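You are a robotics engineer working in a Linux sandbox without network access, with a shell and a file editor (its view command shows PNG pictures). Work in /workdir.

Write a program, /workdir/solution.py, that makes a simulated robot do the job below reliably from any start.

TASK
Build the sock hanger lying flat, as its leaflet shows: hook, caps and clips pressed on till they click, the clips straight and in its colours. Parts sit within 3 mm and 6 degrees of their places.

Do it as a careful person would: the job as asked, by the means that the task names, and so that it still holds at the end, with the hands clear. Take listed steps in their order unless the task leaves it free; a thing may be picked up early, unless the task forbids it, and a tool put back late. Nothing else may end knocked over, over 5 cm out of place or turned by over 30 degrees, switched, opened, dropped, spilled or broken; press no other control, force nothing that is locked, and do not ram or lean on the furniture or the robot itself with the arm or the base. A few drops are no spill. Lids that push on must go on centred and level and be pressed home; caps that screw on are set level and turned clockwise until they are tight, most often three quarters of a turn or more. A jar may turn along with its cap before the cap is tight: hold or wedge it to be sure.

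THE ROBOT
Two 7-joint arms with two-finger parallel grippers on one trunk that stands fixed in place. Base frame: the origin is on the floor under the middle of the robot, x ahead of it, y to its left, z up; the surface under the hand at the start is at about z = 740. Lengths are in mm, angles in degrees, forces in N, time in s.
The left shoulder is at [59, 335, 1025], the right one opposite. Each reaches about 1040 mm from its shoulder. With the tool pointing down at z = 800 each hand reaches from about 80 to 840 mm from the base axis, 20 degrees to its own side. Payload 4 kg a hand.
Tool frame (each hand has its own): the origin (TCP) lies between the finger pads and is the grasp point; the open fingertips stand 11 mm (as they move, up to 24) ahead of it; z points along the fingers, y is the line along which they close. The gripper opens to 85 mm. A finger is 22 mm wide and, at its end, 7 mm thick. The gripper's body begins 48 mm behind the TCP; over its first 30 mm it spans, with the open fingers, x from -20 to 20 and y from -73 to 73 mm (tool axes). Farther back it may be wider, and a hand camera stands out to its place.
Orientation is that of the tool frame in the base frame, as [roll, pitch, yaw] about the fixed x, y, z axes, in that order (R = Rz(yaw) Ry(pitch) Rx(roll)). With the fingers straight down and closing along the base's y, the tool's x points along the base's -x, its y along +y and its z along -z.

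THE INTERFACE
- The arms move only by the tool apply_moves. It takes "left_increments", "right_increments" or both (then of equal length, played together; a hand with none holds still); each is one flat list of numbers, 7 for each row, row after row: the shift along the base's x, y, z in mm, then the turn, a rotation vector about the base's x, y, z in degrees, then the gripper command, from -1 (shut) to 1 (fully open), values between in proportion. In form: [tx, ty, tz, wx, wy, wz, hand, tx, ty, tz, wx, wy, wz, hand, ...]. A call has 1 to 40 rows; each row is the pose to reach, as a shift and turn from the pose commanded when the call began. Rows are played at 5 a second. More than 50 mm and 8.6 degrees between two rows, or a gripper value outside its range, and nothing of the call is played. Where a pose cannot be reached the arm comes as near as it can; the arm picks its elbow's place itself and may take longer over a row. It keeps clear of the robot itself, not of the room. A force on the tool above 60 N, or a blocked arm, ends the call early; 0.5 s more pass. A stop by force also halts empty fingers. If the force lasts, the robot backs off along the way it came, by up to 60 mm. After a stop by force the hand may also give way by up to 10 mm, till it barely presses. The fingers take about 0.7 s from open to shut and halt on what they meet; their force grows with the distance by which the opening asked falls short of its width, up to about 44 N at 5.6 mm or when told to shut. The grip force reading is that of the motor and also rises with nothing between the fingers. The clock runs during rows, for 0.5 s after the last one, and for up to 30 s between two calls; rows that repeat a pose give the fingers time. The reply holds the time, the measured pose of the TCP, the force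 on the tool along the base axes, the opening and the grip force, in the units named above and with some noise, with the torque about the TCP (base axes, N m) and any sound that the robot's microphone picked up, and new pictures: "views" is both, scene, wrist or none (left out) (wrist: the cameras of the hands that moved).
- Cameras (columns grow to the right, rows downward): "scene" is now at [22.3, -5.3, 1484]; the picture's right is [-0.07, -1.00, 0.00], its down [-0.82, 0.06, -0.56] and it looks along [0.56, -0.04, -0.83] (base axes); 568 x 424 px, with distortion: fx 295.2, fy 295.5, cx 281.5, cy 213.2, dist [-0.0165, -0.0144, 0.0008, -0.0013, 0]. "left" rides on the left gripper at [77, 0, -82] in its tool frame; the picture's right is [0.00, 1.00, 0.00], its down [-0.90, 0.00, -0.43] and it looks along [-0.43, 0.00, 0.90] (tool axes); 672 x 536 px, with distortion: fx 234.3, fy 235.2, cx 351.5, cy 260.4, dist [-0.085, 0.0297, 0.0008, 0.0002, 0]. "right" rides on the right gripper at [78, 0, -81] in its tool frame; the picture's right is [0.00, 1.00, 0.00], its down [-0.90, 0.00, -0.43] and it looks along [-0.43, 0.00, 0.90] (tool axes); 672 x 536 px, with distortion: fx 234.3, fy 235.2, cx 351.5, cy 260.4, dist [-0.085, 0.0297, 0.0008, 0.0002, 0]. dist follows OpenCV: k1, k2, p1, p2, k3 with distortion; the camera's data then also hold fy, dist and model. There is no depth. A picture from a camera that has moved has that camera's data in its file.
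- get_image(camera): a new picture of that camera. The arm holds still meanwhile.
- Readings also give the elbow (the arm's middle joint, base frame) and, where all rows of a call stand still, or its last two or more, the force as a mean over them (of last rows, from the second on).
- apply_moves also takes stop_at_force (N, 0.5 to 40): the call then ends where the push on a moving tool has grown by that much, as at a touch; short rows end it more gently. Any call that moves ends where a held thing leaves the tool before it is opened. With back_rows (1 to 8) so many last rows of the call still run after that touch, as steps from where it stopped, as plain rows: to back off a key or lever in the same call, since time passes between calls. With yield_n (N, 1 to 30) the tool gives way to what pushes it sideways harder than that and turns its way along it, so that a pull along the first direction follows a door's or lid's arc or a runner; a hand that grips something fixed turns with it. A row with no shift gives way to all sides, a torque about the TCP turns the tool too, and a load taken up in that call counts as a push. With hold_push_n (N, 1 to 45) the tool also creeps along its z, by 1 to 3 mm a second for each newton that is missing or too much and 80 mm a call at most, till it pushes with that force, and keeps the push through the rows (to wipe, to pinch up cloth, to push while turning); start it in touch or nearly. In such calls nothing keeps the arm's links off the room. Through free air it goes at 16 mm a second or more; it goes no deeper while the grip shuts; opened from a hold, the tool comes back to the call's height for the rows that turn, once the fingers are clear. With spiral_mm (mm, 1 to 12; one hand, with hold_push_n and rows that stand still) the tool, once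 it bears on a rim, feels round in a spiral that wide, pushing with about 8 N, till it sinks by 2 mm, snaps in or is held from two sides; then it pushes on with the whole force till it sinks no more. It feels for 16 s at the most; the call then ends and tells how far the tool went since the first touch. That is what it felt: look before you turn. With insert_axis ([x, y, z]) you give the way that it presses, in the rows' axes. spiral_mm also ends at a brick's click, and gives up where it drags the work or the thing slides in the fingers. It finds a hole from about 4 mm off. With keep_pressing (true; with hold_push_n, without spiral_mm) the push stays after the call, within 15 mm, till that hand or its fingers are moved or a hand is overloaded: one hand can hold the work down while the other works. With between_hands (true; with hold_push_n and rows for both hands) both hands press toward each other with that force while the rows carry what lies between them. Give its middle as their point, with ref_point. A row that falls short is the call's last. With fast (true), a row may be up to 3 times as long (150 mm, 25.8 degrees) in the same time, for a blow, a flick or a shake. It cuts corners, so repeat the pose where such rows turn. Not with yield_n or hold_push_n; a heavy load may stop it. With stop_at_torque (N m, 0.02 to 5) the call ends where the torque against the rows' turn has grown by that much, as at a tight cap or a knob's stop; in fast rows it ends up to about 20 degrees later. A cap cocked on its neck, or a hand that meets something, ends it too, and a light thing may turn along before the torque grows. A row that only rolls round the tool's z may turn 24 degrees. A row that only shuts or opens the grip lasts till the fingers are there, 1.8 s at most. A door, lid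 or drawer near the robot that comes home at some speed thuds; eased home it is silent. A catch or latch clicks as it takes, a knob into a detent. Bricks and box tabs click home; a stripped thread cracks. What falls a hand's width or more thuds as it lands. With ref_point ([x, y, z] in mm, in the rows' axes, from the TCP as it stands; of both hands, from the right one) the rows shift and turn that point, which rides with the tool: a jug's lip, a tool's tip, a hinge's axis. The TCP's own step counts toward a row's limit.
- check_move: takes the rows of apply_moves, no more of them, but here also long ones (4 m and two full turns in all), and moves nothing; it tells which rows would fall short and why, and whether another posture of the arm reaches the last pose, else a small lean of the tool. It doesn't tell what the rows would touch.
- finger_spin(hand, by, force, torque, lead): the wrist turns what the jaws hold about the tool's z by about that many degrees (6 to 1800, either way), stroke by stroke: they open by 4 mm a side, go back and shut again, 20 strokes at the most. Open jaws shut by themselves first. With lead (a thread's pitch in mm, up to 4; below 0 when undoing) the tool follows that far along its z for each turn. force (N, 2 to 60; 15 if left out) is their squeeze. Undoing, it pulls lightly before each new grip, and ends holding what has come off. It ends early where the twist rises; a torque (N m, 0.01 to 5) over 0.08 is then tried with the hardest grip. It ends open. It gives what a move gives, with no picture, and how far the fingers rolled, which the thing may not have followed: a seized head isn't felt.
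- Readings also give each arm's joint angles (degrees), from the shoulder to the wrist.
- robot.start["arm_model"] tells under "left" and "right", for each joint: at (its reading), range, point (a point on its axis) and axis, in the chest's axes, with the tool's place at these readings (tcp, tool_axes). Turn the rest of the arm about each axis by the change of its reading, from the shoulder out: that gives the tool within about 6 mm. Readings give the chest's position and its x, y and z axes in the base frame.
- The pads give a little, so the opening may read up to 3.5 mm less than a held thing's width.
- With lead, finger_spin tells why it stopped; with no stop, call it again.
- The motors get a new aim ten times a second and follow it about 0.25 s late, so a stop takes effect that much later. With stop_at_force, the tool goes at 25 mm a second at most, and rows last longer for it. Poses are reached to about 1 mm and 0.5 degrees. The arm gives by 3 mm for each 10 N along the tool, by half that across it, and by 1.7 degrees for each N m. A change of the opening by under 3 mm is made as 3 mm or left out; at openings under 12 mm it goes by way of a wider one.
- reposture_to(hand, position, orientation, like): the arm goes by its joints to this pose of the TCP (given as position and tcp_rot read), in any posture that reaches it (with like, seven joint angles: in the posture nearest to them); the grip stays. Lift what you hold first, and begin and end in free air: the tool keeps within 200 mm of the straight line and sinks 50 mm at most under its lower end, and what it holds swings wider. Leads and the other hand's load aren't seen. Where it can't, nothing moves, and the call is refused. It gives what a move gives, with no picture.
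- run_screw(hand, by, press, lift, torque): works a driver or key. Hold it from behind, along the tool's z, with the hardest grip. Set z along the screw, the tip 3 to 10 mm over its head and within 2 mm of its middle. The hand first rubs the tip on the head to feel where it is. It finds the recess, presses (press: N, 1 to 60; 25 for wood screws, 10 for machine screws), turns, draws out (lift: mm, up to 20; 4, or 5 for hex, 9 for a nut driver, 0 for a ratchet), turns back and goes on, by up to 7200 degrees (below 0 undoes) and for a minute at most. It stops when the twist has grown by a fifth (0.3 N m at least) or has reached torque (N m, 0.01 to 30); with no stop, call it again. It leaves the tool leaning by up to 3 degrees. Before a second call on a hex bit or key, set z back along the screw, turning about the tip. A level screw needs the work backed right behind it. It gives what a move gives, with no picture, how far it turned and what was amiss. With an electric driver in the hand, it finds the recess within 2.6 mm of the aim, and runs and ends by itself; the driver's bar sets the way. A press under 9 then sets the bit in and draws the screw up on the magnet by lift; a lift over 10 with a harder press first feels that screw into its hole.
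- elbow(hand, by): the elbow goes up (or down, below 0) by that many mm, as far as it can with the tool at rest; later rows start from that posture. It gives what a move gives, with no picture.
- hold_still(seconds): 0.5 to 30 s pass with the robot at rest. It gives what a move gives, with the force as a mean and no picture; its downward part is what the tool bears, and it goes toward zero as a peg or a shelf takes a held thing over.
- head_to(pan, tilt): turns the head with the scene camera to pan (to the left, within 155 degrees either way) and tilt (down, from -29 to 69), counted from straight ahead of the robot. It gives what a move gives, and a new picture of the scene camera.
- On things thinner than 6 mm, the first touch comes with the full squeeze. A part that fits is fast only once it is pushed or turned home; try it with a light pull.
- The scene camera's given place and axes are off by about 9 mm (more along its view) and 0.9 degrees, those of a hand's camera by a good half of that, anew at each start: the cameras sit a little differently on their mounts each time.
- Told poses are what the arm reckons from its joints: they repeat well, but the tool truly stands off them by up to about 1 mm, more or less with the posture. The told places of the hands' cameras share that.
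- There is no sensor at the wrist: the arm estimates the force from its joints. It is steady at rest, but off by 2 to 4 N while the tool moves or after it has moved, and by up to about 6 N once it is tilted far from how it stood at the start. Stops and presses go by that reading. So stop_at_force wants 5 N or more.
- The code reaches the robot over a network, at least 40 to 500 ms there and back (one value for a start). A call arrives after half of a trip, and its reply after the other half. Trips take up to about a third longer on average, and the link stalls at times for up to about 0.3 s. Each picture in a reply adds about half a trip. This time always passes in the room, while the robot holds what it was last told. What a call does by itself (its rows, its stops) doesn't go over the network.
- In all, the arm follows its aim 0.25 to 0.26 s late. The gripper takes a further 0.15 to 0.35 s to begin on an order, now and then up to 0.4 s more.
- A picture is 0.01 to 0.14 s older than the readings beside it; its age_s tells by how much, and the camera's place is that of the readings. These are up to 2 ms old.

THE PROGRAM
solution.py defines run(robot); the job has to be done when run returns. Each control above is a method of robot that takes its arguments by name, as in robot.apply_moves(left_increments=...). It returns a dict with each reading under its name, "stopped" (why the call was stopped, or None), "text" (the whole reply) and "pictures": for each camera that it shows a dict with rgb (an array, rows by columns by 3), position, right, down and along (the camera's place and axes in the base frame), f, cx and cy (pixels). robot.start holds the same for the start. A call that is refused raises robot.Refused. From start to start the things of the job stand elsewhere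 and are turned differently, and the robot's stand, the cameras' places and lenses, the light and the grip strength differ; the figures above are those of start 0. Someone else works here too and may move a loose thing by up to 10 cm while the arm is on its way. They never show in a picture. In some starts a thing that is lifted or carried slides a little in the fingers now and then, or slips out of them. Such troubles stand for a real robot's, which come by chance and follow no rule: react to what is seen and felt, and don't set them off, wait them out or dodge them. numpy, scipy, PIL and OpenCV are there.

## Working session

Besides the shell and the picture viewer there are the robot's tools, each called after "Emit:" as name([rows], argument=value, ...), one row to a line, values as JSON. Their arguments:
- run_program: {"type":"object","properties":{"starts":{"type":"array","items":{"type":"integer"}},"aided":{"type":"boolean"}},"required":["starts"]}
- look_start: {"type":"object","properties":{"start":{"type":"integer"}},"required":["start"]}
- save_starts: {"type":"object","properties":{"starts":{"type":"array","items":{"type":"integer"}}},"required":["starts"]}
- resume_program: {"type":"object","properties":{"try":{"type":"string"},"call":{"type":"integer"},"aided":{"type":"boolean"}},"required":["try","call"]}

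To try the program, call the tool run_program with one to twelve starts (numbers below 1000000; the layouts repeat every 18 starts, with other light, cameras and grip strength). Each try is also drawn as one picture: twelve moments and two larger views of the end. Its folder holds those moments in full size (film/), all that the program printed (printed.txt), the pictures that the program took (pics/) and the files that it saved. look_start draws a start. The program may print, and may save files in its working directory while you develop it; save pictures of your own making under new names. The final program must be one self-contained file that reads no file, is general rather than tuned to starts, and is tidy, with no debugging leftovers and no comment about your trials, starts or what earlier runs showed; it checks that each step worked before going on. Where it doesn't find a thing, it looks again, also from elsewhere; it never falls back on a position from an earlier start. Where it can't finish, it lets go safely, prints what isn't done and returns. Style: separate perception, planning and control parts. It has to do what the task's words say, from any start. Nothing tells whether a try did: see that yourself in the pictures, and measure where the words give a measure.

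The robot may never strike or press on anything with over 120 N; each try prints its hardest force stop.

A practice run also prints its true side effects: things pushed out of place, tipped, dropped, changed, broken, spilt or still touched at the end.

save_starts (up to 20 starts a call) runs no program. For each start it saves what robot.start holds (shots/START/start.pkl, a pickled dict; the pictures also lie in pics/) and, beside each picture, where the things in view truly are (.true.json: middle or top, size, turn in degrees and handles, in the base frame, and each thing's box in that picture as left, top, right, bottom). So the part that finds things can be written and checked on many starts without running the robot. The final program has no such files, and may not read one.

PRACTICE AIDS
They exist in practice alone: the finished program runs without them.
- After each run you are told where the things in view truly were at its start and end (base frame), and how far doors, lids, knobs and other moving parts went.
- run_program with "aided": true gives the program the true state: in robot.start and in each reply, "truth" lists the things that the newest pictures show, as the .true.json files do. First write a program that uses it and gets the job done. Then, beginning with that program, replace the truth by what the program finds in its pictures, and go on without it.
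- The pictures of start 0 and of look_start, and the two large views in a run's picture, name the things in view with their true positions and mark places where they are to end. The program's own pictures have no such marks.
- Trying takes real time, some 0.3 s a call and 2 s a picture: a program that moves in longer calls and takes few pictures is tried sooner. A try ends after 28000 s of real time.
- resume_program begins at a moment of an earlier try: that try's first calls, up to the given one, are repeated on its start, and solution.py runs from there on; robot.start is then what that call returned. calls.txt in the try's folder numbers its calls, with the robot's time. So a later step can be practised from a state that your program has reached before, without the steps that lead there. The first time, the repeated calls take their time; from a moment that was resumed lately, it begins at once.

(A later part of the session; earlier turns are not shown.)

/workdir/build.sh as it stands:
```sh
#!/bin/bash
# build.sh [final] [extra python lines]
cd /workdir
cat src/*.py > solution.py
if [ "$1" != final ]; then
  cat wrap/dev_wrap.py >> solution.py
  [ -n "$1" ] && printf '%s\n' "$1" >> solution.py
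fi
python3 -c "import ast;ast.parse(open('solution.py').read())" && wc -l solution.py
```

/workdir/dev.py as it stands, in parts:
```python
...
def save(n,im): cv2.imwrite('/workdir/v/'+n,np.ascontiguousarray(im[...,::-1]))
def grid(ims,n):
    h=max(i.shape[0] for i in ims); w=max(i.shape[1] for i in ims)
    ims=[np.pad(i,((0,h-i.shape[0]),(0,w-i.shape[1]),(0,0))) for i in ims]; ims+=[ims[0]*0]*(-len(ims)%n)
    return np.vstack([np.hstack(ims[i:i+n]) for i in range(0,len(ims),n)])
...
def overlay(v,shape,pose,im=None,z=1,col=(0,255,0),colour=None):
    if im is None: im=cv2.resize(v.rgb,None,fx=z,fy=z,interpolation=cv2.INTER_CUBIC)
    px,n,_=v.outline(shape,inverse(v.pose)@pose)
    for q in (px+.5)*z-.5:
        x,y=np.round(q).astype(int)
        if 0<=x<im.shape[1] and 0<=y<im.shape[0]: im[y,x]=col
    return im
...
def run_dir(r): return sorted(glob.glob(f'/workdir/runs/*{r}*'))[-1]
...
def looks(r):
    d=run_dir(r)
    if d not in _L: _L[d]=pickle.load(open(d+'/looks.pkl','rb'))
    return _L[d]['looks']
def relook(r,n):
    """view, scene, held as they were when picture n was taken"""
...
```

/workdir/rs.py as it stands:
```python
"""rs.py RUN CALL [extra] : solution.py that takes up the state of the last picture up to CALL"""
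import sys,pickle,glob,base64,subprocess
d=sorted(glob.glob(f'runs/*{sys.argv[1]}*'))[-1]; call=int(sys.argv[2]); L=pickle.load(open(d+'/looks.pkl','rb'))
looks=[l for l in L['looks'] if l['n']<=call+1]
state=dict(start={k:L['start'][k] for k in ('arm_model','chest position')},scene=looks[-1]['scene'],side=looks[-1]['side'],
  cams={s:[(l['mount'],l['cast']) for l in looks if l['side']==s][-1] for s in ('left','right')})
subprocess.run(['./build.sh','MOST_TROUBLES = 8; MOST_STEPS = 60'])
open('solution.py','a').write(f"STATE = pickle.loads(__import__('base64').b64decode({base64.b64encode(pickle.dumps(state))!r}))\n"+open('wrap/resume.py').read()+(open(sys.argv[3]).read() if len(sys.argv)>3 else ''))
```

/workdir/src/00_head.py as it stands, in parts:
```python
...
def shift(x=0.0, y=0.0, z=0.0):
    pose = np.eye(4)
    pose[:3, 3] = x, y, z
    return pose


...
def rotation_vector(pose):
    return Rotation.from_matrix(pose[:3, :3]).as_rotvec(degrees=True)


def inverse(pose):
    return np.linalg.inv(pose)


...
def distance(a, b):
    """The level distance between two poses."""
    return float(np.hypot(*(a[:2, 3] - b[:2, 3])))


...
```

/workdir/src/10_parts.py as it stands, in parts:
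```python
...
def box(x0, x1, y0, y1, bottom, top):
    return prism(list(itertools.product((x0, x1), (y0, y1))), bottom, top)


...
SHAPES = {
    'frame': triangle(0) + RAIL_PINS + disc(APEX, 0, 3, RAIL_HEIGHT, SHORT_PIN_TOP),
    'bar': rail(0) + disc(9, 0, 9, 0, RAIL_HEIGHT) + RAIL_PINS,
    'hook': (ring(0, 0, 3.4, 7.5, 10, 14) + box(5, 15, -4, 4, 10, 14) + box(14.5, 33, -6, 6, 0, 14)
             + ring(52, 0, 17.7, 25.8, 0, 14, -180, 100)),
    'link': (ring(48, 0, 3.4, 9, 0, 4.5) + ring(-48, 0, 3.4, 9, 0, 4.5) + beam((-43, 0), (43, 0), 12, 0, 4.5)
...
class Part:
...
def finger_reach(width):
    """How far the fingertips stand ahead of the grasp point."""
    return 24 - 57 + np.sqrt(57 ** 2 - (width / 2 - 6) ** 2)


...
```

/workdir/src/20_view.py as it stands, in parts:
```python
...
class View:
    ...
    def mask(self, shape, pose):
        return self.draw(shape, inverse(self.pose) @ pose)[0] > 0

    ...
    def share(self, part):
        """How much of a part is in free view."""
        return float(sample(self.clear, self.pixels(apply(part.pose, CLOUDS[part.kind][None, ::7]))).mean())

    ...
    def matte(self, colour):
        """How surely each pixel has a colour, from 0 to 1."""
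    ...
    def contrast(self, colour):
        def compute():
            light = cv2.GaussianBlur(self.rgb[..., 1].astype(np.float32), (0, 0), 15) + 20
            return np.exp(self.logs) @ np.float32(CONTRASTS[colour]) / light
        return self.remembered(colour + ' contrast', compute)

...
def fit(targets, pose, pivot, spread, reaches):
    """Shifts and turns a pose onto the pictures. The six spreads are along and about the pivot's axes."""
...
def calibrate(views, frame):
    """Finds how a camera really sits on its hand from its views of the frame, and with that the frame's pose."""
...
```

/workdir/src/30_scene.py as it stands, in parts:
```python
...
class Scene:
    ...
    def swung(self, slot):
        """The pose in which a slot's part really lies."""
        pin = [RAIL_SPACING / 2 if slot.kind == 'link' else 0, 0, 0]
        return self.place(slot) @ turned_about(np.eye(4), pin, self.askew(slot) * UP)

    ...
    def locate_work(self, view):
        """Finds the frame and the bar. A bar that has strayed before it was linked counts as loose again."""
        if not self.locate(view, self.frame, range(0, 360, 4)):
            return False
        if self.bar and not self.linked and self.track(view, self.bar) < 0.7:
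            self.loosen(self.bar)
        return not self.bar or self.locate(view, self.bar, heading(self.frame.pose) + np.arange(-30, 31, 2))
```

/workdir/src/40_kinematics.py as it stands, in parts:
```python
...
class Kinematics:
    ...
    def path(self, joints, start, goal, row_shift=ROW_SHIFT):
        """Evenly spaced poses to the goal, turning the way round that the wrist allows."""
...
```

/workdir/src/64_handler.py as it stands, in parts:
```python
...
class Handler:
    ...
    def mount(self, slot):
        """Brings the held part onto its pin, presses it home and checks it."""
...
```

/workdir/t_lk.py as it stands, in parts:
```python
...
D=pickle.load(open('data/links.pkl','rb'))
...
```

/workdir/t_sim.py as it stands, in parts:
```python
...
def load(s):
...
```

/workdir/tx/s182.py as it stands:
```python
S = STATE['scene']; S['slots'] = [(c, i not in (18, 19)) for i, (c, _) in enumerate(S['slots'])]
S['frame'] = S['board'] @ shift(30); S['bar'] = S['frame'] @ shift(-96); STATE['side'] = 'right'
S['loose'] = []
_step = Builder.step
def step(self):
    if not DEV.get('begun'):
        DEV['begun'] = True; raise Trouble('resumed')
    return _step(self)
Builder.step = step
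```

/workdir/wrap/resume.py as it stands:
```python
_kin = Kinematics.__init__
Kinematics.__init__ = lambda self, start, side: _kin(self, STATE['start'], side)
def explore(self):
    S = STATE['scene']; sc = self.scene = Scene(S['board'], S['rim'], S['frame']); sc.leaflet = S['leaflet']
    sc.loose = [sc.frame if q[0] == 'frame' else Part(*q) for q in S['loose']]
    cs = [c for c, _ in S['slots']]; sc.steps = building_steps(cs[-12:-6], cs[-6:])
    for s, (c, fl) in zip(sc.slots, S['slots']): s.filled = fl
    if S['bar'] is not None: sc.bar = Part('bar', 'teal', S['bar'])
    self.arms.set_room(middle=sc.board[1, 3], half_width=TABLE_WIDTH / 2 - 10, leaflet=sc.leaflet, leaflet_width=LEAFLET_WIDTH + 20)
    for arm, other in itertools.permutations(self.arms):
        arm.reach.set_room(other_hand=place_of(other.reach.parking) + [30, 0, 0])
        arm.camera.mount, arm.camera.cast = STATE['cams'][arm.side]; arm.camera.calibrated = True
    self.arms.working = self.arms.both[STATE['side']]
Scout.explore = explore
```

View /workdir/v/a.png

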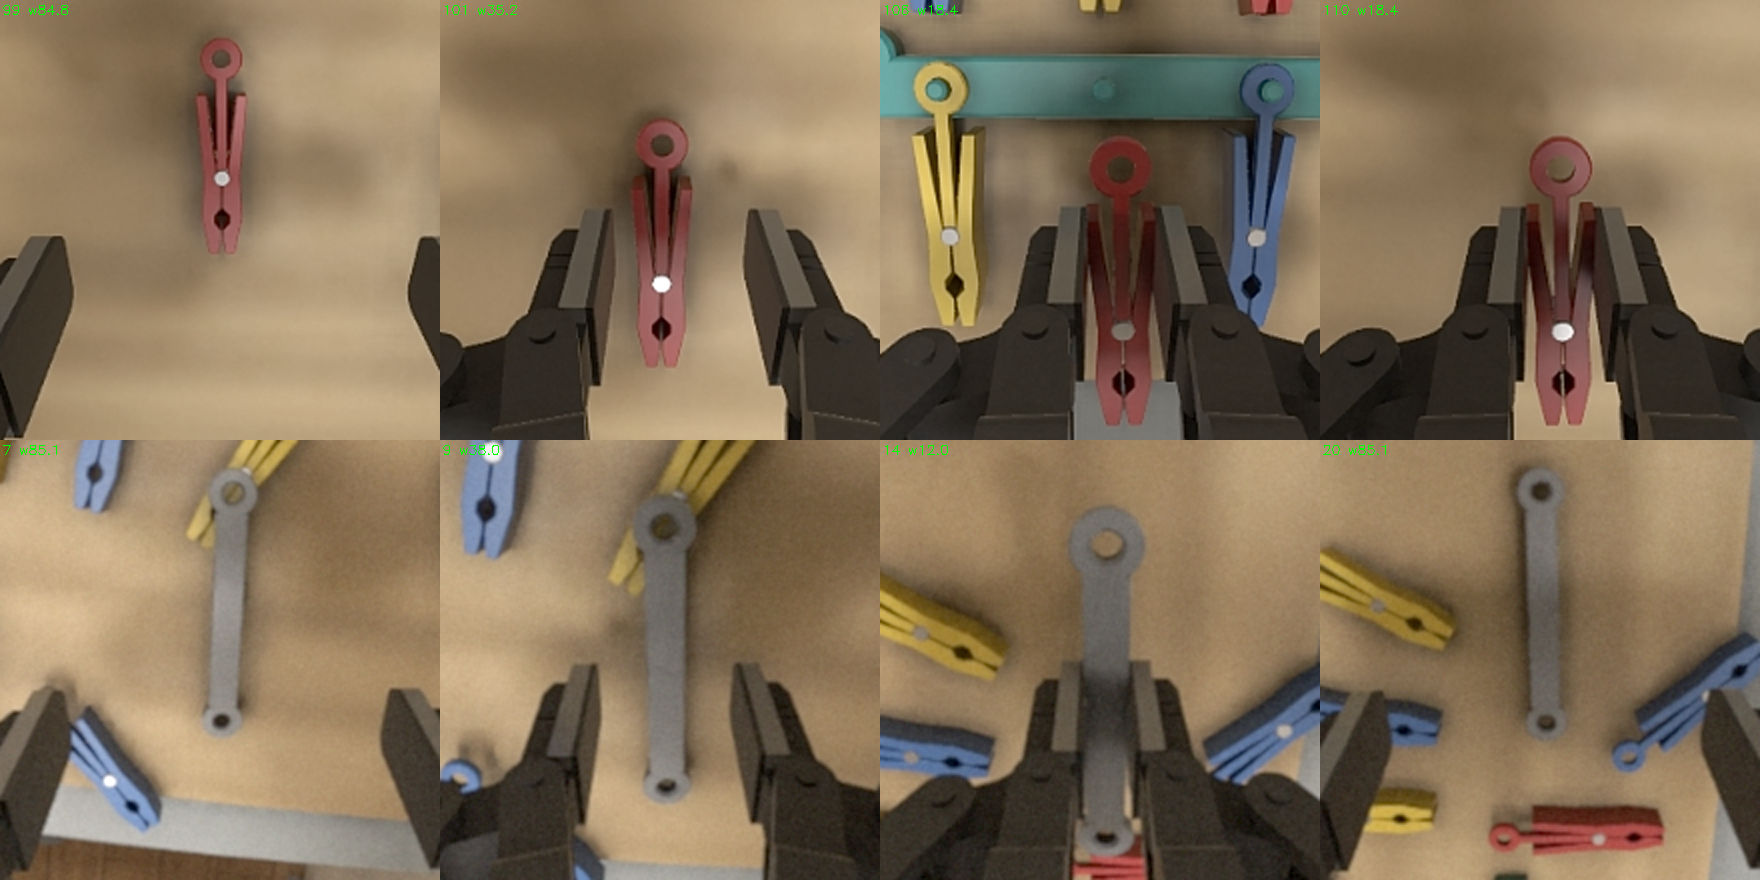

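```bash
cd /workdir && cat > t_tmp.py <<'EOF'
from dev import *
v,sc,held=relook('083_start182',106)
print(v.camera.mount[:3,3],rotation_vector(v.camera.mount),v.camera.cast)
pivot = v.tool @ shift(z=finger_reach(v.width) - 4)
target=(v,SHAPES['clip'],'red',None); ims=[]
def c(im): return im[235*4:410*4,300*4:420*4]
ims.append(c(overlay(v,SHAPES['clip'],held.pose,None,4)))
for r in ([8],[8,5,3,2,2],[5,3,2,2],[3,2,2],[2,2]):
    pose,found=fit([target],held.pose,pivot,[3,.5,1,.5,3,2],r); d=inverse(held.pose)@pose; print(r,found,d[:3,3],rotation_vector(d))
    if r==[8]: ims.append(c(overlay(v,SHAPES['clip'],pose,None,4)))
for m in (v.matte('red'),np.clip(v.contrast('red')+.3,0,1)):
    im=cv2.resize(np.uint8(np.dstack([m,m*v.clear,m])*255),None,fx=4,fy=4,interpolation=cv2.INTER_NEAREST)
    ims.append(c(overlay(v,SHAPES['clip'],held.pose,im,4,(255,0,0))))
save('a.png',grid(ims,4))
EOF
python3 t_tmp.py
```

```text
[0. 0. 0.] [0. 0. 0.] [-0.02  0.    0.03]
[8] 0.14024924731656022 [-3.81 -2.4  -8.76] [ 0.05  6.02 -4.59]
[8, 5, 3, 2, 2] 0.42701295248149035 [-1.07 -3.93 -0.75] [ 1.7   3.08 -8.05]
[5, 3, 2, 2] 0.26109479454633777 [-1.23  2.33 -0.76] [-0.96  0.7   2.86]
[3, 2, 2] 0.2504085536227429 [-1.58  1.93 -0.24] [-1.   -0.28  1.92]
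[2, 2] 0.2690640895175815 [-1.43  1.83 -0.39] [-0.83  0.04  1.49]
```

View /workdir/v/a.png

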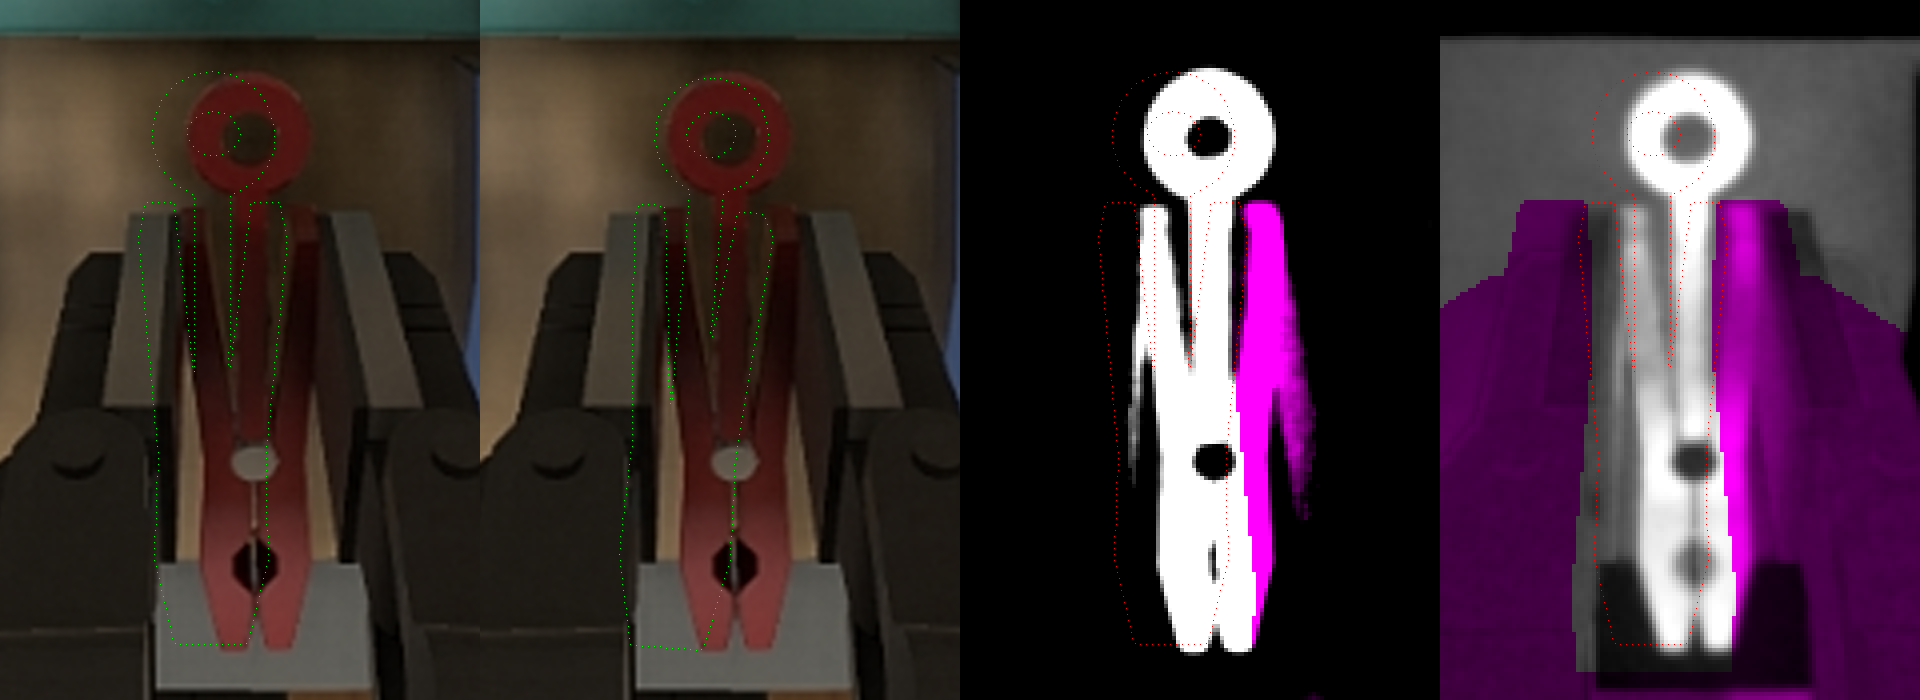

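```bash
cd /workdir && cat > t_tmp.py <<'EOF'
from dev import *
for run in ('081_start182','081_start185'):
    d=run_dir(run); D=pickle.load(open(d+'/looks.pkl','rb')); L=D['looks']
    ls=[l for l in L if l['side']=='left'][1:]
    vs=[relook(run,l['n'])[0] for l in ls]; cam=vs[-1].camera
    for v in vs: v.camera=cam
    f,found=calibrate(vs,L[-1]['scene']['frame']); print(found,f[:3,3],cam.mount[:3,3])
    ls[-1]['mount']=cam.mount; pickle.dump(D,open(d+'/looks.pkl','wb'))
EOF
python3 t_tmp.py; python3 rs.py 081_start182 999 tx/s182.py
```

```text
0.9629113156671806 [589.54  35.21 748.55] [-4.47  0.85  1.8 ]
0.9610515928222094 [689.58 -64.68 748.29] [ 0.75  1.54 -2.3 ]
2963 solution.py
```

Emit:
resume_program(try="079_start182", call=679)

```text
start 182: the program ran to its end; ended at 1243 s after 128 calls; force stops 0; side effects: none; picture: runs/084_start182/film.png
truly, at the start (base frame, mm): white hanger frame middle [615.0, 35.0, 760.0], turned -90.0 degrees; teal hanger bar middle [429.0, 35.0, 760.0], turned -90.0 degrees; grey hanger link middle [711.0, 188.0, 755.0], turned -14.0 degrees; grey hanger link middle [815.0, -351.0, 746.0], turned -5.0 degrees; teal hanger hook middle [629.0, -239.0, 756.0], turned 13.0 degrees; black press cap middle [641.0, 290.0, 755.0], turned 59.0 degrees; black press cap middle [607.0, 302.0, 755.0], turned -156.0 degrees; black press cap middle [672.0, -116.0, 755.0], turned -80.0 degrees; black press cap middle [758.0, -257.0, 746.0], turned -96.0 degrees; red hanger clip middle [439.0, 369.0, 756.0], turned 169.0 degrees; yellow hanger clip middle [396.0, -184.0, 756.0], turned 110.0 degrees; blue hanger clip middle [436.0, 258.0, 756.0], turned -98.0 degrees; blue hanger clip middle [504.0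, -11.0, 756.0], turned 67.0 degrees; yellow hanger clip middle [564.0, -408.0, 755.0], turned 1.0 degrees; red hanger clip middle [567.0, 484.0, 754.0], turned -129.0 degrees; blue hanger clip middle [520.0, -298.0, 756.0], turned 176.0 degrees
truly, at the end (base frame, mm): white hanger frame middle [619.0, 34.0, 760.0], turned -90.0 degrees; teal hanger bar middle [502.0, 33.0, 761.0], turned -90.0 degrees; grey hanger link middle [545.0, 183.0, 766.0], turned -89.0 degrees; grey hanger link middle [546.0, -117.0, 766.0], turned -90.0 degrees; teal hanger hook middle [677.0, 34.0, 756.0], turned -90.0 degrees; black press cap middle [593.0, 184.0, 770.0], turned 59.0 degrees; black press cap middle [498.0, 183.0, 770.0], turned -156.0 degrees; black press cap middle [498.0, -117.0, 770.0], turned -100.0 degrees; red hanger clip middle [464.0, -36.0, 756.0], turned -90.0 degrees; yellow hanger clip middle [559.0, 103.0, 756.0], turned -90.0 degrees; blue hanger clip middle [464.0, 148.0, 756.0], turned -90.0 degrees; blue hanger clip middle [560.0, 11.0, 756.0], turned -90.0 degrees; yellow hanger clip middle [464.0, 10.0, 756.0], turned -90.0 degrees; red hanger clip middle [464.0, 102.0, 756.0], turned -90.0 degrees; blue hanger clip middle [559.0, 57.0, 756.0], turned -90.0 degrees; red hanger clip middle [560.0, -81.0, 756.0], turned -90.0 degrees
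truly, parts that move: hall door turns from 0 (shut) to 100 (open) degrees: 0 at the start, 0 to 0 on the way, 0 at the end
Trouble: resumed
Trouble: the work has moved far
The sock hanger is built.
```

```bash
cd /workdir && cat > t_tmp.py <<'EOF'
from dev import *
import os,collections
C=collections.Counter(); bad=[]
for d in sorted(glob.glob('runs/0[67]*')):
    if not os.path.exists(d+'/looks.pkl'): continue
    run=d.split('/')[-1]
    for l in looks(run):
        S=l['scene']
        if not S or not S['slots']: continue
        fl=[f for _,f in S['slots']]
        if not(fl[3] or fl[4]) or all(fl[5:9]): continue
        high=l['tool'][2,3]>915 and distance(l['tool'],S['frame'])<130 and not l['held']
        if not high: continue
        try: v,sc,held=relook(run,l['n'])
        except Exception as e: continue
        if not sc.locate_work(v): C['lost']+=1; bad.append((run,l['n'],'lost')); continue
        for s in sc.slots:
            if s.kind=='link' and s.filled:
                sh=v.share(Part('link','grey',sc.swung(s)))
                start=sc.swung(s); pose,found=fit([(v,SHAPES['link'],'grey',None)],start,start,[1.5,1.5,0,0,0,6],[8,5,3,2,2])
                g=v.matte('grey')[v.mask(box(-30,30,-4,4,13,13),start)].mean()
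                s2=start@shift(0,30*np.sign(s.seat[1,3])); f2=fit([(v,SHAPES['link'],'grey',None)],s2,s2,[1.5,1.5,0,0,0,6],[8,5,3,2,2])[1]
                print(run,l['n'],s.name,round(sh,2),round(found,2),round(float(g),2),'| empty',round(f2,2))
print(C,bad)
EOF
timeout 560 python3 t_tmp.py | tail -70; ./build.sh 'MOST_TROUBLES = 14; MOST_STEPS = 30'
```

```text
068_start104 277 the left link 1.0 0.73 0.94 | empty 0.0
068_start104 277 the right link 1.0 0.77 0.96 | empty 0.13
068_start97 178 the left link 1.0 0.81 0.94 | empty 0.14
068_start97 231 the left link 1.0 0.8 0.94 | empty 0.13
068_start97 231 the right link 1.0 0.77 0.95 | empty 0.13
Counter() []
2963 solution.py
```

Emit:
run_program(starts=[185,5,59,77])

```text
start 185: the program ran to its end; ended at 601 s after 284 calls; force stops 0; side effects: none; picture: runs/085_start185/film.png
truly, at the start (base frame, mm): white hanger frame middle [715.0, -65.0, 760.0], turned -90.0 degrees; teal hanger bar middle [529.0, -65.0, 760.0], turned -90.0 degrees; grey hanger link middle [728.0, 356.0, 755.0], turned 84.0 degrees; grey hanger link middle [854.0, -494.0, 748.0], turned 1.0 degrees; teal hanger hook middle [765.0, -315.0, 756.0], turned -90.0 degrees; black press cap middle [817.0, 60.0, 755.0], turned -173.0 degrees; black press cap middle [857.0, 241.0, 746.0], turned 101.0 degrees; black press cap middle [858.0, -234.0, 746.0], turned 110.0 degrees; black press cap middle [730.0, -390.0, 755.0], turned -90.0 degrees; red hanger clip middle [618.0, 107.0, 756.0], turned -180.0 degrees; yellow hanger clip middle [642.0, -464.0, 756.0], turned -74.0 degrees; blue hanger clip middle [559.0, 304.0, 756.0], turned -9.0 degrees; blue hanger clip middle [663.0, -318.0, 756.0], turned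 -98.0 degrees; yellow hanger clip middle [531.0, -510.0, 756.0], turned -178.0 degrees; red hanger clip middle [694.0, 285.0, 756.0], turned -60.0 degrees; blue hanger clip middle [514.0, -323.0, 756.0], turned -48.0 degrees
truly, at the end (base frame, mm): white hanger frame middle [716.0, -65.0, 760.0], turned -90.0 degrees; teal hanger bar middle [599.0, -65.0, 760.0], turned -89.0 degrees; grey hanger link middle [641.0, 85.0, 765.0], turned 90.0 degrees; grey hanger link middle [644.0, -214.0, 765.0], turned 90.0 degrees; teal hanger hook middle [774.0, -65.0, 756.0], turned -90.0 degrees; black press cap middle [817.0, 60.0, 755.0], turned -172.0 degrees; black press cap middle [857.0, 241.0, 746.0], turned 101.0 degrees; black press cap middle [692.0, -215.0, 770.0], turned 110.0 degrees; black press cap middle [596.0, -215.0, 770.0], turned -90.0 degrees; red hanger clip middle [585.0, -401.0, 756.0], turned -89.0 degrees; yellow hanger clip middle [642.0, -464.0, 756.0], turned -74.0 degrees; blue hanger clip middle [559.0, 304.0, 756.0], turned -9.0 degrees; blue hanger clip middle [663.0, -318.0, 756.0], turned -98.0 degrees; yellow hanger clip middle [531.0, -510.0, 756.0], turned -178.0 degrees; red hanger clip middle [694.0, 285.0, 756.0], turned -60.0 degrees; blue hanger clip middle [514.0, -323.0, 756.0], turned -48.0 degrees
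Trouble: the fingers met something at the grey link
Trouble: the fingers missed the grey link
Stopped: the job makes no headway
Not done: the frame's left cap, the bar's left cap, the frame's clip 1, the frame's clip 2, the frame's clip 3, the frame's clip 4, the frame's clip 5, the frame's clip 6, the bar's clip 1, the bar's clip 2, the bar's clip 3, the bar's clip 4, the bar's clip 5, the bar's clip 6

start 5: the program ran to its end; ended at 488 s after 270 calls; force stops 0; side effects: none; picture: runs/085_start5/film.png
truly, at the start (base frame, mm): white hanger frame middle [715.0, -65.0, 760.0], turned -90.0 degrees; teal hanger bar middle [529.0, -65.0, 760.0], turned -90.0 degrees; grey hanger link middle [728.0, 356.0, 755.0], turned 84.0 degrees; grey hanger link middle [854.0, -494.0, 748.0], turned 1.0 degrees; teal hanger hook middle [765.0, -315.0, 756.0], turned -90.0 degrees; black press cap middle [817.0, 60.0, 755.0], turned -173.0 degrees; black press cap middle [857.0, 241.0, 746.0], turned 101.0 degrees; black press cap middle [858.0, -234.0, 746.0], turned 110.0 degrees; black press cap middle [730.0, -390.0, 755.0], turned -90.0 degrees; red hanger clip middle [618.0, 107.0, 756.0], turned -180.0 degrees; yellow hanger clip middle [642.0, -464.0, 756.0], turned -74.0 degrees; blue hanger clip middle [559.0, 304.0, 756.0], turned -9.0 degrees; blue hanger clip middle [663.0, -318.0, 756.0], turned -98.0 degrees; yellow hanger clip middle [531.0, -510.0, 756.0], turned -178.0 degrees; red hanger clip middle [694.0, 285.0, 756.0], turned -60.0 degrees; blue hanger clip middle [514.0, -323.0, 756.0], turned -48.0 degrees
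truly, at the end (base frame, mm): white hanger frame middle [717.0, -65.0, 760.0], turned -90.0 degrees; teal hanger bar middle [599.0, -65.0, 760.0], turned -90.0 degrees; grey hanger link middle [642.0, 85.0, 765.0], turned 90.0 degrees; grey hanger link middle [644.0, -215.0, 765.0], turned 90.0 degrees; teal hanger hook middle [775.0, -65.0, 756.0], turned -90.0 degrees; black press cap middle [817.0, 60.0, 755.0], turned -173.0 degrees; black press cap middle [857.0, 241.0, 746.0], turned 101.0 degrees; black press cap middle [693.0, -215.0, 770.0], turned 110.0 degrees; black press cap middle [596.0, -215.0, 770.0], turned -90.0 degrees; red hanger clip middle [585.0, -401.0, 756.0], turned -90.0 degrees; yellow hanger clip middle [642.0, -464.0, 756.0], turned -74.0 degrees; blue hanger clip middle [559.0, 304.0, 756.0], turned -9.0 degrees; blue hanger clip middle [663.0, -318.0, 756.0], turned -98.0 degrees; yellow hanger clip middle [531.0, -510.0, 756.0], turned -178.0 degrees; red hanger clip middle [694.0, 285.0, 756.0], turned -60.0 degrees; blue hanger clip middle [514.0, -323.0, 756.0], turned -48.0 degrees
Trouble: the fingers met something at the grey link
Stopped: the job makes no headway
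Not done: the frame's left cap, the bar's left cap, the frame's clip 1, the frame's clip 2, the frame's clip 3, the frame's clip 4, the frame's clip 5, the frame's clip 6, the bar's clip 1, the bar's clip 2, the bar's clip 3, the bar's clip 4, the bar's clip 5, the bar's clip 6

start 59: the program ran to its end; ended at 542 s after 280 calls; force stops 0; side effects: none; picture: runs/085_start59/film.png
truly, at the start (base frame, mm): white hanger frame middle [715.0, -65.0, 760.0], turned -90.0 degrees; teal hanger bar middle [529.0, -65.0, 760.0], turned -90.0 degrees; grey hanger link middle [728.0, 356.0, 755.0], turned 84.0 degrees; grey hanger link middle [854.0, -494.0, 748.0], turned 1.0 degrees; teal hanger hook middle [765.0, -315.0, 756.0], turned -90.0 degrees; black press cap middle [817.0, 60.0, 755.0], turned -173.0 degrees; black press cap middle [857.0, 241.0, 746.0], turned 101.0 degrees; black press cap middle [858.0, -234.0, 746.0], turned 110.0 degrees; black press cap middle [730.0, -390.0, 755.0], turned -90.0 degrees; red hanger clip middle [618.0, 107.0, 756.0], turned -180.0 degrees; yellow hanger clip middle [642.0, -464.0, 756.0], turned -74.0 degrees; blue hanger clip middle [559.0, 304.0, 756.0], turned -9.0 degrees; blue hanger clip middle [663.0, -318.0, 756.0], turned -98.0 degrees; yellow hanger clip middle [531.0, -510.0, 756.0], turned -178.0 degrees; red hanger clip middle [694.0, 285.0, 756.0], turned -60.0 degrees; blue hanger clip middle [514.0, -323.0, 756.0], turned -48.0 degrees
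truly, at the end (base frame, mm): white hanger frame middle [716.0, -67.0, 760.0], turned -90.0 degrees; teal hanger bar middle [598.0, -66.0, 760.0], turned -90.0 degrees; grey hanger link middle [642.0, 83.0, 765.0], turned 89.0 degrees; grey hanger link middle [642.0, -217.0, 765.0], turned 90.0 degrees; teal hanger hook middle [774.0, -66.0, 756.0], turned -88.0 degrees; black press cap middle [691.0, 83.0, 770.0], turned -172.0 degrees; black press cap middle [857.0, 241.0, 746.0], turned 101.0 degrees; black press cap middle [690.0, -217.0, 770.0], turned 109.0 degrees; black press cap middle [594.0, -216.0, 770.0], turned -90.0 degrees; red hanger clip middle [571.0, -402.0, 756.0], turned -91.0 degrees; yellow hanger clip middle [642.0, -464.0, 756.0], turned -74.0 degrees; blue hanger clip middle [559.0, 304.0, 756.0], turned -9.0 degrees; blue hanger clip middle [663.0, -318.0, 756.0], turned -98.0 degrees; yellow hanger clip middle [531.0, -510.0, 756.0], turned -178.0 degrees; red hanger clip middle [694.0, 285.0, 756.0], turned -60.0 degrees; blue hanger clip middle [514.0, -323.0, 756.0], turned -48.0 degrees
Trouble: the teal bar has moved
Stopped: the job makes no headway
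Not done: the bar's left cap, the frame's clip 1, the frame's clip 2, the frame's clip 3, the frame's clip 4, the frame's clip 5, the frame's clip 6, the bar's clip 1, the bar's clip 2, the bar's clip 3, the bar's clip 4, the bar's clip 5, the bar's clip 6

start 77: the program ran to its end; ended at 491 s after 279 calls; force stops 0; side effects: none; picture: runs/085_start77/film.png
truly, at the start (base frame, mm): white hanger frame middle [715.0, -65.0, 760.0], turned -90.0 degrees; teal hanger bar middle [529.0, -65.0, 760.0], turned -90.0 degrees; grey hanger link middle [728.0, 356.0, 755.0], turned 84.0 degrees; grey hanger link middle [854.0, -494.0, 748.0], turned 1.0 degrees; teal hanger hook middle [765.0, -315.0, 756.0], turned -90.0 degrees; black press cap middle [817.0, 60.0, 755.0], turned -173.0 degrees; black press cap middle [857.0, 241.0, 746.0], turned 101.0 degrees; black press cap middle [858.0, -234.0, 746.0], turned 110.0 degrees; black press cap middle [730.0, -390.0, 755.0], turned -90.0 degrees; red hanger clip middle [618.0, 107.0, 756.0], turned -180.0 degrees; yellow hanger clip middle [642.0, -464.0, 756.0], turned -74.0 degrees; blue hanger clip middle [559.0, 304.0, 756.0], turned -9.0 degrees; blue hanger clip middle [663.0, -318.0, 756.0], turned -98.0 degrees; yellow hanger clip middle [531.0, -510.0, 756.0], turned -178.0 degrees; red hanger clip middle [694.0, 285.0, 756.0], turned -60.0 degrees; blue hanger clip middle [514.0, -323.0, 756.0], turned -48.0 degrees
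truly, at the end (base frame, mm): white hanger frame middle [718.0, -64.0, 760.0], turned -90.0 degrees; teal hanger bar middle [599.0, -63.0, 760.0], turned -90.0 degrees; grey hanger link middle [643.0, 87.0, 765.0], turned 90.0 degrees; grey hanger link middle [644.0, -213.0, 765.0], turned 90.0 degrees; teal hanger hook middle [776.0, -64.0, 756.0], turned -90.0 degrees; black press cap middle [692.0, 86.0, 770.0], turned -172.0 degrees; black press cap middle [857.0, 241.0, 746.0], turned 101.0 degrees; black press cap middle [693.0, -214.0, 770.0], turned 110.0 degrees; black press cap middle [595.0, -213.0, 770.0], turned -90.0 degrees; red hanger clip middle [680.0, 158.0, 756.0], turned -179.0 degrees; yellow hanger clip middle [642.0, -464.0, 756.0], turned -74.0 degrees; blue hanger clip middle [559.0, 304.0, 756.0], turned -9.0 degrees; blue hanger clip middle [663.0, -318.0, 756.0], turned -98.0 degrees; yellow hanger clip middle [531.0, -510.0, 756.0], turned -178.0 degrees; red hanger clip middle [694.0, 285.0, 756.0], turned -60.0 degrees; blue hanger clip middle [514.0, -323.0, 756.0], turned -48.0 degrees
Trouble: the red clip has moved
Trouble: the fingers missed the grey link
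Stopped: the job makes no headway
Not done: the bar's left cap, the frame's clip 1, the frame's clip 2, the frame's clip 3, the frame's clip 4, the frame's clip 5, the frame's clip 6, the bar's clip 1, the bar's clip 2, the bar's clip 3, the bar's clip 4, the bar's clip 5, the bar's clip 6
```

```bash
cd /workdir && for d in runs/085_*; do echo == $d; grep "> pick G(grey link\|TROUBLE\|held grey\|fresh grey\|gone grey\|> lay_down" $d/log.txt | sed -n '/grey/,$p' | cut -c1-150; done
```

```text
== runs/085_start185
     fresh grey link r0 [727.9 356.2 749.4 h-6.5 t0.0] s0.81 moved [-0.29 -1.05  0.  ]
> pick G(grey link r0 [727.9 356.2 749.4 h-6.5 t0.0] s0.81 tool[725.6 356.5 777.6 y-6.5 p12.0 r-0.0] w12.0 o28.0)
  held grey link r0 [602.6 120.7 782.5 h0.3 t0.4] s0.88 moved [ 0.62 -0.13  1.67] [ 0.09  0.28 -0.25]
     fresh grey link r0 [846.4 -497.0 740.4 h96.2 t0.0] s0.61 moved [ 0.6  -2.94  0.  ]
> pick G(grey link r0 [846.4 -497.0 740.4 h96.2 t0.0] s0.61 tool[837.5 -503.4 772.4 y-86.7 p31.7 r10.5] w12.0 o28.0)
  !! TROUBLE the fingers met something at the grey link
     fresh grey link r0 [855.6 -497.5 740.4 h90.8 t0.0] s0.74 moved [ 9.26 -0.5   0.  ]
     fresh grey link r0 [842.4 -495.4 745.0 h99.1 t10.8] s0.32 moved [-13.21   2.11   4.66]
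> pick G(grey link r0 [842.4 -495.4 745.0 h99.1 t10.8] s0.32 tool[836.6 -480.5 779.9 y-82.7 p19.8 r10.2] w14.2 o40.2)
  !! TROUBLE the fingers missed the grey link
     fresh grey link r0 [858.2 -492.8 740.4 h88.6 t0.0] s0.68 moved [15.75  2.63 -4.66]
     fresh grey link r0 [863.6 -497.2 740.4 h91.8 t0.0] s0.65 moved [ 5.4  -4.41  0.  ]
> pick G(grey link r0 [863.6 -497.2 740.4 h91.8 t0.0] s0.65 tool[851.3 -481.6 771.8 y-90.8 p19.5 r15.3] w12.0 o28.0)
> lay_down [540.6 -160.4 749.4 h-90.0 t0.0]
  held grey link r0 [541.7 -161.8 792.3 h-93.6 t3.8] s0.34 moved [1.08 0.98 0.72] [-1.   -3.65 -3.59]
     fresh grey link r1 [544.4 -163.0 759.6 h-91.1 t111.0] s0.82 moved [ 3.79 -2.62 10.26]
> pick G(grey link r1 [544.4 -163.0 759.6 h-91.1 t111.0] s0.82 tool[529.7 -162.7 780.6 y88.9 p0.0 r-21.0] w16.4 o42.4)
> lay_down [542.5 90.4 755.8 h60.0 t42.5]
  held grey link r1 [541.8 90.2 813.8 h60.6 t41.7] s0.76 moved [0.04 0.19 0.05] [-0.43 -0.34  0.67]
     fresh grey link r0 [539.8 93.0 749.4 h-120.0 t0.0] s0.80 moved [-0.77  1.29 -0.  ]
> pick G(grey link r0 [539.8 93.0 749.4 h-120.0 t0.0] s0.80 tool[538.7 91.0 777.6 y60.0 p12.0 r-0.0] w12.0 o28.0)
  held grey link r0 [604.8 -250.4 782.1 h0.6 t1.2] s0.84 moved [-0.53  0.11  0.76] [0.08 1.22 0.27]
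!! TROUBLE the job makes no headway
== runs/085_start5
     fresh grey link r0 [728.3 355.3 749.0 h173.6 t0.0] s0.73 moved [-0.37 -0.73  0.  ]
> pick G(grey link r0 [728.3 355.3 749.0 h173.6 t0.0] s0.73 tool[726.1 355.6 777.2 y-6.4 p12.0 r-0.0] w12.0 o28.0)
  held grey link r0 [603.4 117.4 782.6 h-0.3 t0.3] s0.89 moved [ 0.68 -0.55  1.85] [-0.11  0.07 -0.01]
     fresh grey link r0 [845.9 -498.6 740.0 h97.1 t0.0] s0.61 moved [ 0.47 -1.47  0.  ]
> pick G(grey link r0 [845.9 -498.6 740.0 h97.1 t0.0] s0.61 tool[837.1 -505.1 772.0 y-85.8 p31.7 r10.5] w12.0 o28.0)
  !! TROUBLE the fingers met something at the grey link
     fresh grey link r0 [854.1 -493.8 740.0 h93.4 t0.0] s0.69 moved [8.24 4.8  0.  ]
     fresh grey link r0 [842.6 -493.6 740.0 h92.0 t0.0] s0.69 moved [-11.49   0.2    0.  ]
     fresh grey link r0 [853.9 -498.6 740.0 h89.9 t0.0] s0.70 moved [11.31 -5.03  0.  ]
> pick G(grey link r0 [853.9 -498.6 740.0 h89.9 t0.0] s0.70 tool[847.1 -494.6 771.4 y-92.7 p19.5 r15.3] w12.0 o22.0)
> lay_down [756.6 -486.8 749.0 h-0.0 t0.0]
  held grey link r0 [754.2 -486.8 789.8 h-1.4 t4.1] s0.22 moved [-2.04 -0.68 -1.  ] [ 0.4  -3.9  -1.53]
     fresh grey link r1 [752.6 -489.3 759.2 h179.1 t111.0] s0.77 moved [-4.43 -2.41 10.26]
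> pick G(grey link r1 [752.6 -489.3 759.2 h179.1 t111.0] s0.77 tool[752.9 -474.6 780.2 y-0.9 p0.0 r-21.0] w16.4 o42.4)
> lay_down [542.8 88.1 755.4 h60.0 t42.5]
  held grey link r1 [541.9 88.7 815.0 h59.8 t41.6] s0.77 moved [-0.77  0.92 -0.13] [-0.55 -0.08 -0.52]
     fresh grey link r0 [542.1 88.9 749.0 h-120.3 t0.0] s0.82 moved [ 1.33 -0.37  0.  ]
> pick G(grey link r0 [542.1 88.9 749.0 h-120.3 t0.0] s0.82 tool[541.0 86.9 777.2 y59.7 p12.0 r-0.0] w12.0 o28.0)
  held grey link r0 [603.9 -252.7 781.5 h-0.5 t1.1] s0.81 moved [ 0.68 -0.07  0.39] [ 0.17  1.07 -0.4 ]
!! TROUBLE the job makes no headway
== runs/085_start59
     fresh grey link r0 [728.2 355.6 748.8 h173.5 t0.0] s0.68 moved [-0.16 -1.12  0.  ]
> pick G(grey link r0 [728.2 355.6 748.8 h173.5 t0.0] s0.68 tool[725.9 355.9 777.0 y-6.5 p12.0 r-0.0] w12.0 o28.0)
  held grey link r0 [602.2 117.6 782.4 h-0.2 t0.7] s0.88 moved [ 0.19 -0.2   1.62] [-0.07  0.52  0.17]
     fresh grey link r0 [852.4 -489.9 739.8 h91.0 t0.0] s0.66 moved [9.43 7.78 0.  ]
> pick G(grey link r0 [852.4 -489.9 739.8 h91.0 t0.0] s0.66 tool[845.6 -486.0 771.2 y-91.7 p19.5 r15.3] w12.0 o22.0)
> lay_down [755.6 -485.9 748.8 h-0.0 t0.0]
  held grey link r0 [759.2 -485.5 793.0 h-2.0 t4.0] s0.36 moved [3.55 0.02 3.36] [ 0.6   4.02 -1.9 ]
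     fresh grey link r1 [759.2 -488.9 759.0 h179.6 t111.0] s0.78 moved [ 3.67 -2.97 10.26]
> pick G(grey link r1 [759.2 -488.9 759.0 h179.6 t111.0] s0.78 tool[759.3 -474.2 780.0 y-0.4 p-0.0 r-21.0] w16.4 o42.4)
> lay_down [541.8 89.0 755.2 h60.0 t42.5]
  held grey link r1 [541.2 89.2 813.3 h60.9 t42.2] s0.73 moved [-0.42 -0.   -0.26] [-0.22 -0.32  0.87]
     fresh grey link r0 [539.4 90.0 748.8 h-121.1 t0.0] s0.80 moved [-0.77 -0.64 -0.  ]
> pick G(grey link r0 [539.4 90.0 748.8 h-121.1 t0.0] s0.80 tool[538.2 88.1 777.0 y58.9 p12.0 r-0.0] w12.0 o28.0)
  held grey link r0 [602.6 -253.5 782.3 h0.1 t1.0] s0.86 moved [0.84 0.04 1.54] [0.12 0.91 0.04]
!! TROUBLE the job makes no headway
== runs/085_start77
     fresh grey link r0 [727.7 356.2 748.9 h173.6 t0.0] s0.74 moved [-0.87 -1.03  0.  ]
> pick G(grey link r0 [727.7 356.2 748.9 h173.6 t0.0] s0.74 tool[725.4 356.5 777.2 y-6.4 p12.0 r-0.0] w12.0 o28.0)
  held grey link r0 [605.5 121.7 782.3 h-1.1 t0.6] s0.90 moved [0.54 0.27 1.62] [ 0.26  0.33 -0.68]
     fresh grey link r0 [847.4 -497.3 739.9 h97.0 t0.0] s0.63 moved [ 1.26 -2.57  0.  ]
> pick G(grey link r0 [847.4 -497.3 739.9 h97.0 t0.0] s0.63 tool[838.5 -503.9 771.9 y-85.9 p31.7 r10.5] w12.0 o28.0)
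  !! TROUBLE the fingers missed the grey link
  !! TROUBLE the right arm was stopped: stopped in row 4 (right hand): the held thing left the tool; the commanded pose is now the measured one
     fresh grey link r0 [849.1 -493.8 739.9 h90.8 t0.0] s0.70 moved [1.78 3.49 0.  ]
     fresh grey link r0 [854.0 -495.8 739.9 h91.6 t0.0] s0.65 moved [ 4.88 -2.01  0.  ]
> pick G(grey link r0 [854.0 -495.8 739.9 h91.6 t0.0] s0.65 tool[847.2 -492.9 771.1 y89.5 p-15.6 r-15.2] w12.0 o28.0)
> lay_down [576.4 -424.7 748.9 h-0.0 t0.0]
  held grey link r0 [577.9 -424.6 790.3 h-1.1 t7.4] s0.35 moved [ 2.39  0.23 -0.38] [-0.35 -7.22 -1.26]
     fresh grey link r1 [577.1 -421.3 759.2 h-1.0 t111.0] s0.85 moved [ 0.69  3.4  10.26]
> pick G(grey link r1 [577.1 -421.3 759.2 h-1.0 t111.0] s0.85 tool[576.8 -436.0 780.2 y-1.0 p-0.0 r21.0] w16.4 o42.4)
> lay_down [576.4 -427.0 755.4 h-0.0 t42.5]
  held grey link r1 [575.6 -426.3 813.0 h-1.5 t42.5] s0.74 moved [-0.88  0.06 -1.12] [-0.06 -0.45 -1.15]
     fresh grey link r0 [577.1 -422.9 748.9 h1.1 t0.0] s0.74 moved [ 0.85  1.79 -0.  ]
> pick G(grey link r0 [577.1 -422.9 748.9 h1.1 t0.0] s0.74 tool[574.8 -422.9 777.2 y1.1 p12.0 r-0.0] w12.0 o28.0)
  held grey link r0 [603.3 -248.6 782.3 h-0.1 t0.6] s0.89 moved [0.45 0.32 1.6 ] [-0.09  0.8  -0.18]
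!! TROUBLE the job makes no headway
```

```bash
cd /workdir && cat t_lk_data.py; echo ----; cat t_lk.py | head -40; ls shots | head -30 | tr '\n' ' '; ls data | head -40 | tr '\n' ' '; nproc; python3 -c "
import pickle; D=pickle.load(open('data/5.pkl','rb')); print([t for t in D['things'] if 'link' in t['name']])"
```

```text
from dev import *
out=[]
for run in ('019_start5','019_start0','019_start3','019_start4','019_start6','019_start9','018_start1','018_start2'):
    seen=set()
    for l in looks(run):
        if not l['truth'] or l['held'] or not l['scene'] or l['scene']['leaflet'] is None: continue
        if all(f for c,f in l['scene']['slots'] if c=='grey') and l['scene']['slots']: continue
        for t in l['truth']:
            if 'link' in t['name'] and np.linalg.norm(np.array(t['centre'][:2])-l['tool'][:2,3])<130 and t['centre'][2]<762:
                key=tuple(np.round(l['tool'][:3,3]/25))+(round(t['yaw']/20),t.get('tilt',0))
                if key in seen: continue
                seen.add(key); out.append((run,l['n'],t))
pickle.dump(out,open('data/links.pkl','wb'))
import collections; print(len(out),collections.Counter(t.get('tilt',0) for _,_,t in out))
----
from dev import *
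D=pickle.load(open('data/links.pkl','rb'))
def case(i):
    run,n,t=D[i]; v,sc,h=relook(run,n); relief=sc.relief(sc.built()); c=np.array(t['centre'],float)
    hidden=grown(v.mask(LEAFLET_STAND,sc.leaflet),6)|v.silhouette(sc.built()+[p for p in sc.loose if p.kind!='link'])
    return v,sc,relief,hidden,c,t
def one(i):
    v,sc,relief,hidden,c,t=case(i)
    ps=find_links(v,relief,lambda P:np.linalg.norm((P-c)[...,:2],axis=-1)<40,hidden)
    ob=bool(relief.on_board(apply(shift(*c)@turn(z=t['yaw']+90),[[57,9,0],[-57,9,0],[57,-9,0],[-57,-9,0]])).all())
    if not ps: return i,t.get('tilt',0),ob,None,crop(v,c,85,2)
    p=ps[0]; im=crop(v,c,85,2,overlay(v,SHAPES['link'],p.pose,None,2))
    return i,t.get('tilt',0),ob,(p.rest,round(float(p.score),2),round(float(np.linalg.norm((apply(p.pose,[0,0,6.5])-c)[:2])),1),round(v.share(p),2)),im
if __name__=='__main__':
    import multiprocessing as mp
    cv2.setNumThreads(1)
    R=mp.Pool(2).map(one,range(len(D)))
    pickle.dump(R,open('/tmp/lk.pkl','wb'))
    for name,f in (('up',lambda t:t<45),('side',lambda t:45<=t<150),('down',lambda t:t>=150)):
        for ob in (True,False):
            print(name,'board' if ob else 'off',' '.join(f'{r[0]}:'+('-' if r[3] is None else f'r{r[3][0]}/{r[3][1]}/{r[3][2]}'+('' if r[3][3]>.8 else '(hid)')) for r in R if f(r[1]) and r[2]==ob))
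0 1 10 11 12 13 14 15 16 17 18 2 22 24 3 4 41 5 6 7 8 86 9 0.pkl 10.pkl 11.pkl 12.pkl 13.pkl 14.pkl 15.pkl 16.pkl 17.pkl 2.pkl 3.pkl 5.pkl 6.pkl 7.pkl 8.pkl 9.pkl cal.pkl lay.pkl links.pkl scene0.pkl scene1.pkl scene10.pkl scene11.pkl scene12.pkl scene13.pkl scene14.pkl scene15.pkl scene16.pkl scene17.pkl scene2.pkl scene3.pkl scene4.pkl scene5.pkl scene6.pkl scene7.pkl scene8.pkl scene9.pkl 2
[{'name': 'grey hanger link', 'centre': [728.0, 356.0, 755.0], 'size': [18.0, 114.0, 13.0], 'yaw': 84.0, 'tilt': 0, 'foot_top_z': [749.0, 762.0]}, {'name': 'grey hanger link', 'centre': [854.0, -494.0, 748.0], 'size': [18.0, 114.0, 13.0], 'yaw': 1.0, 'tilt': 111, 'foot_top_z': [737.0, 759.0]}]
```

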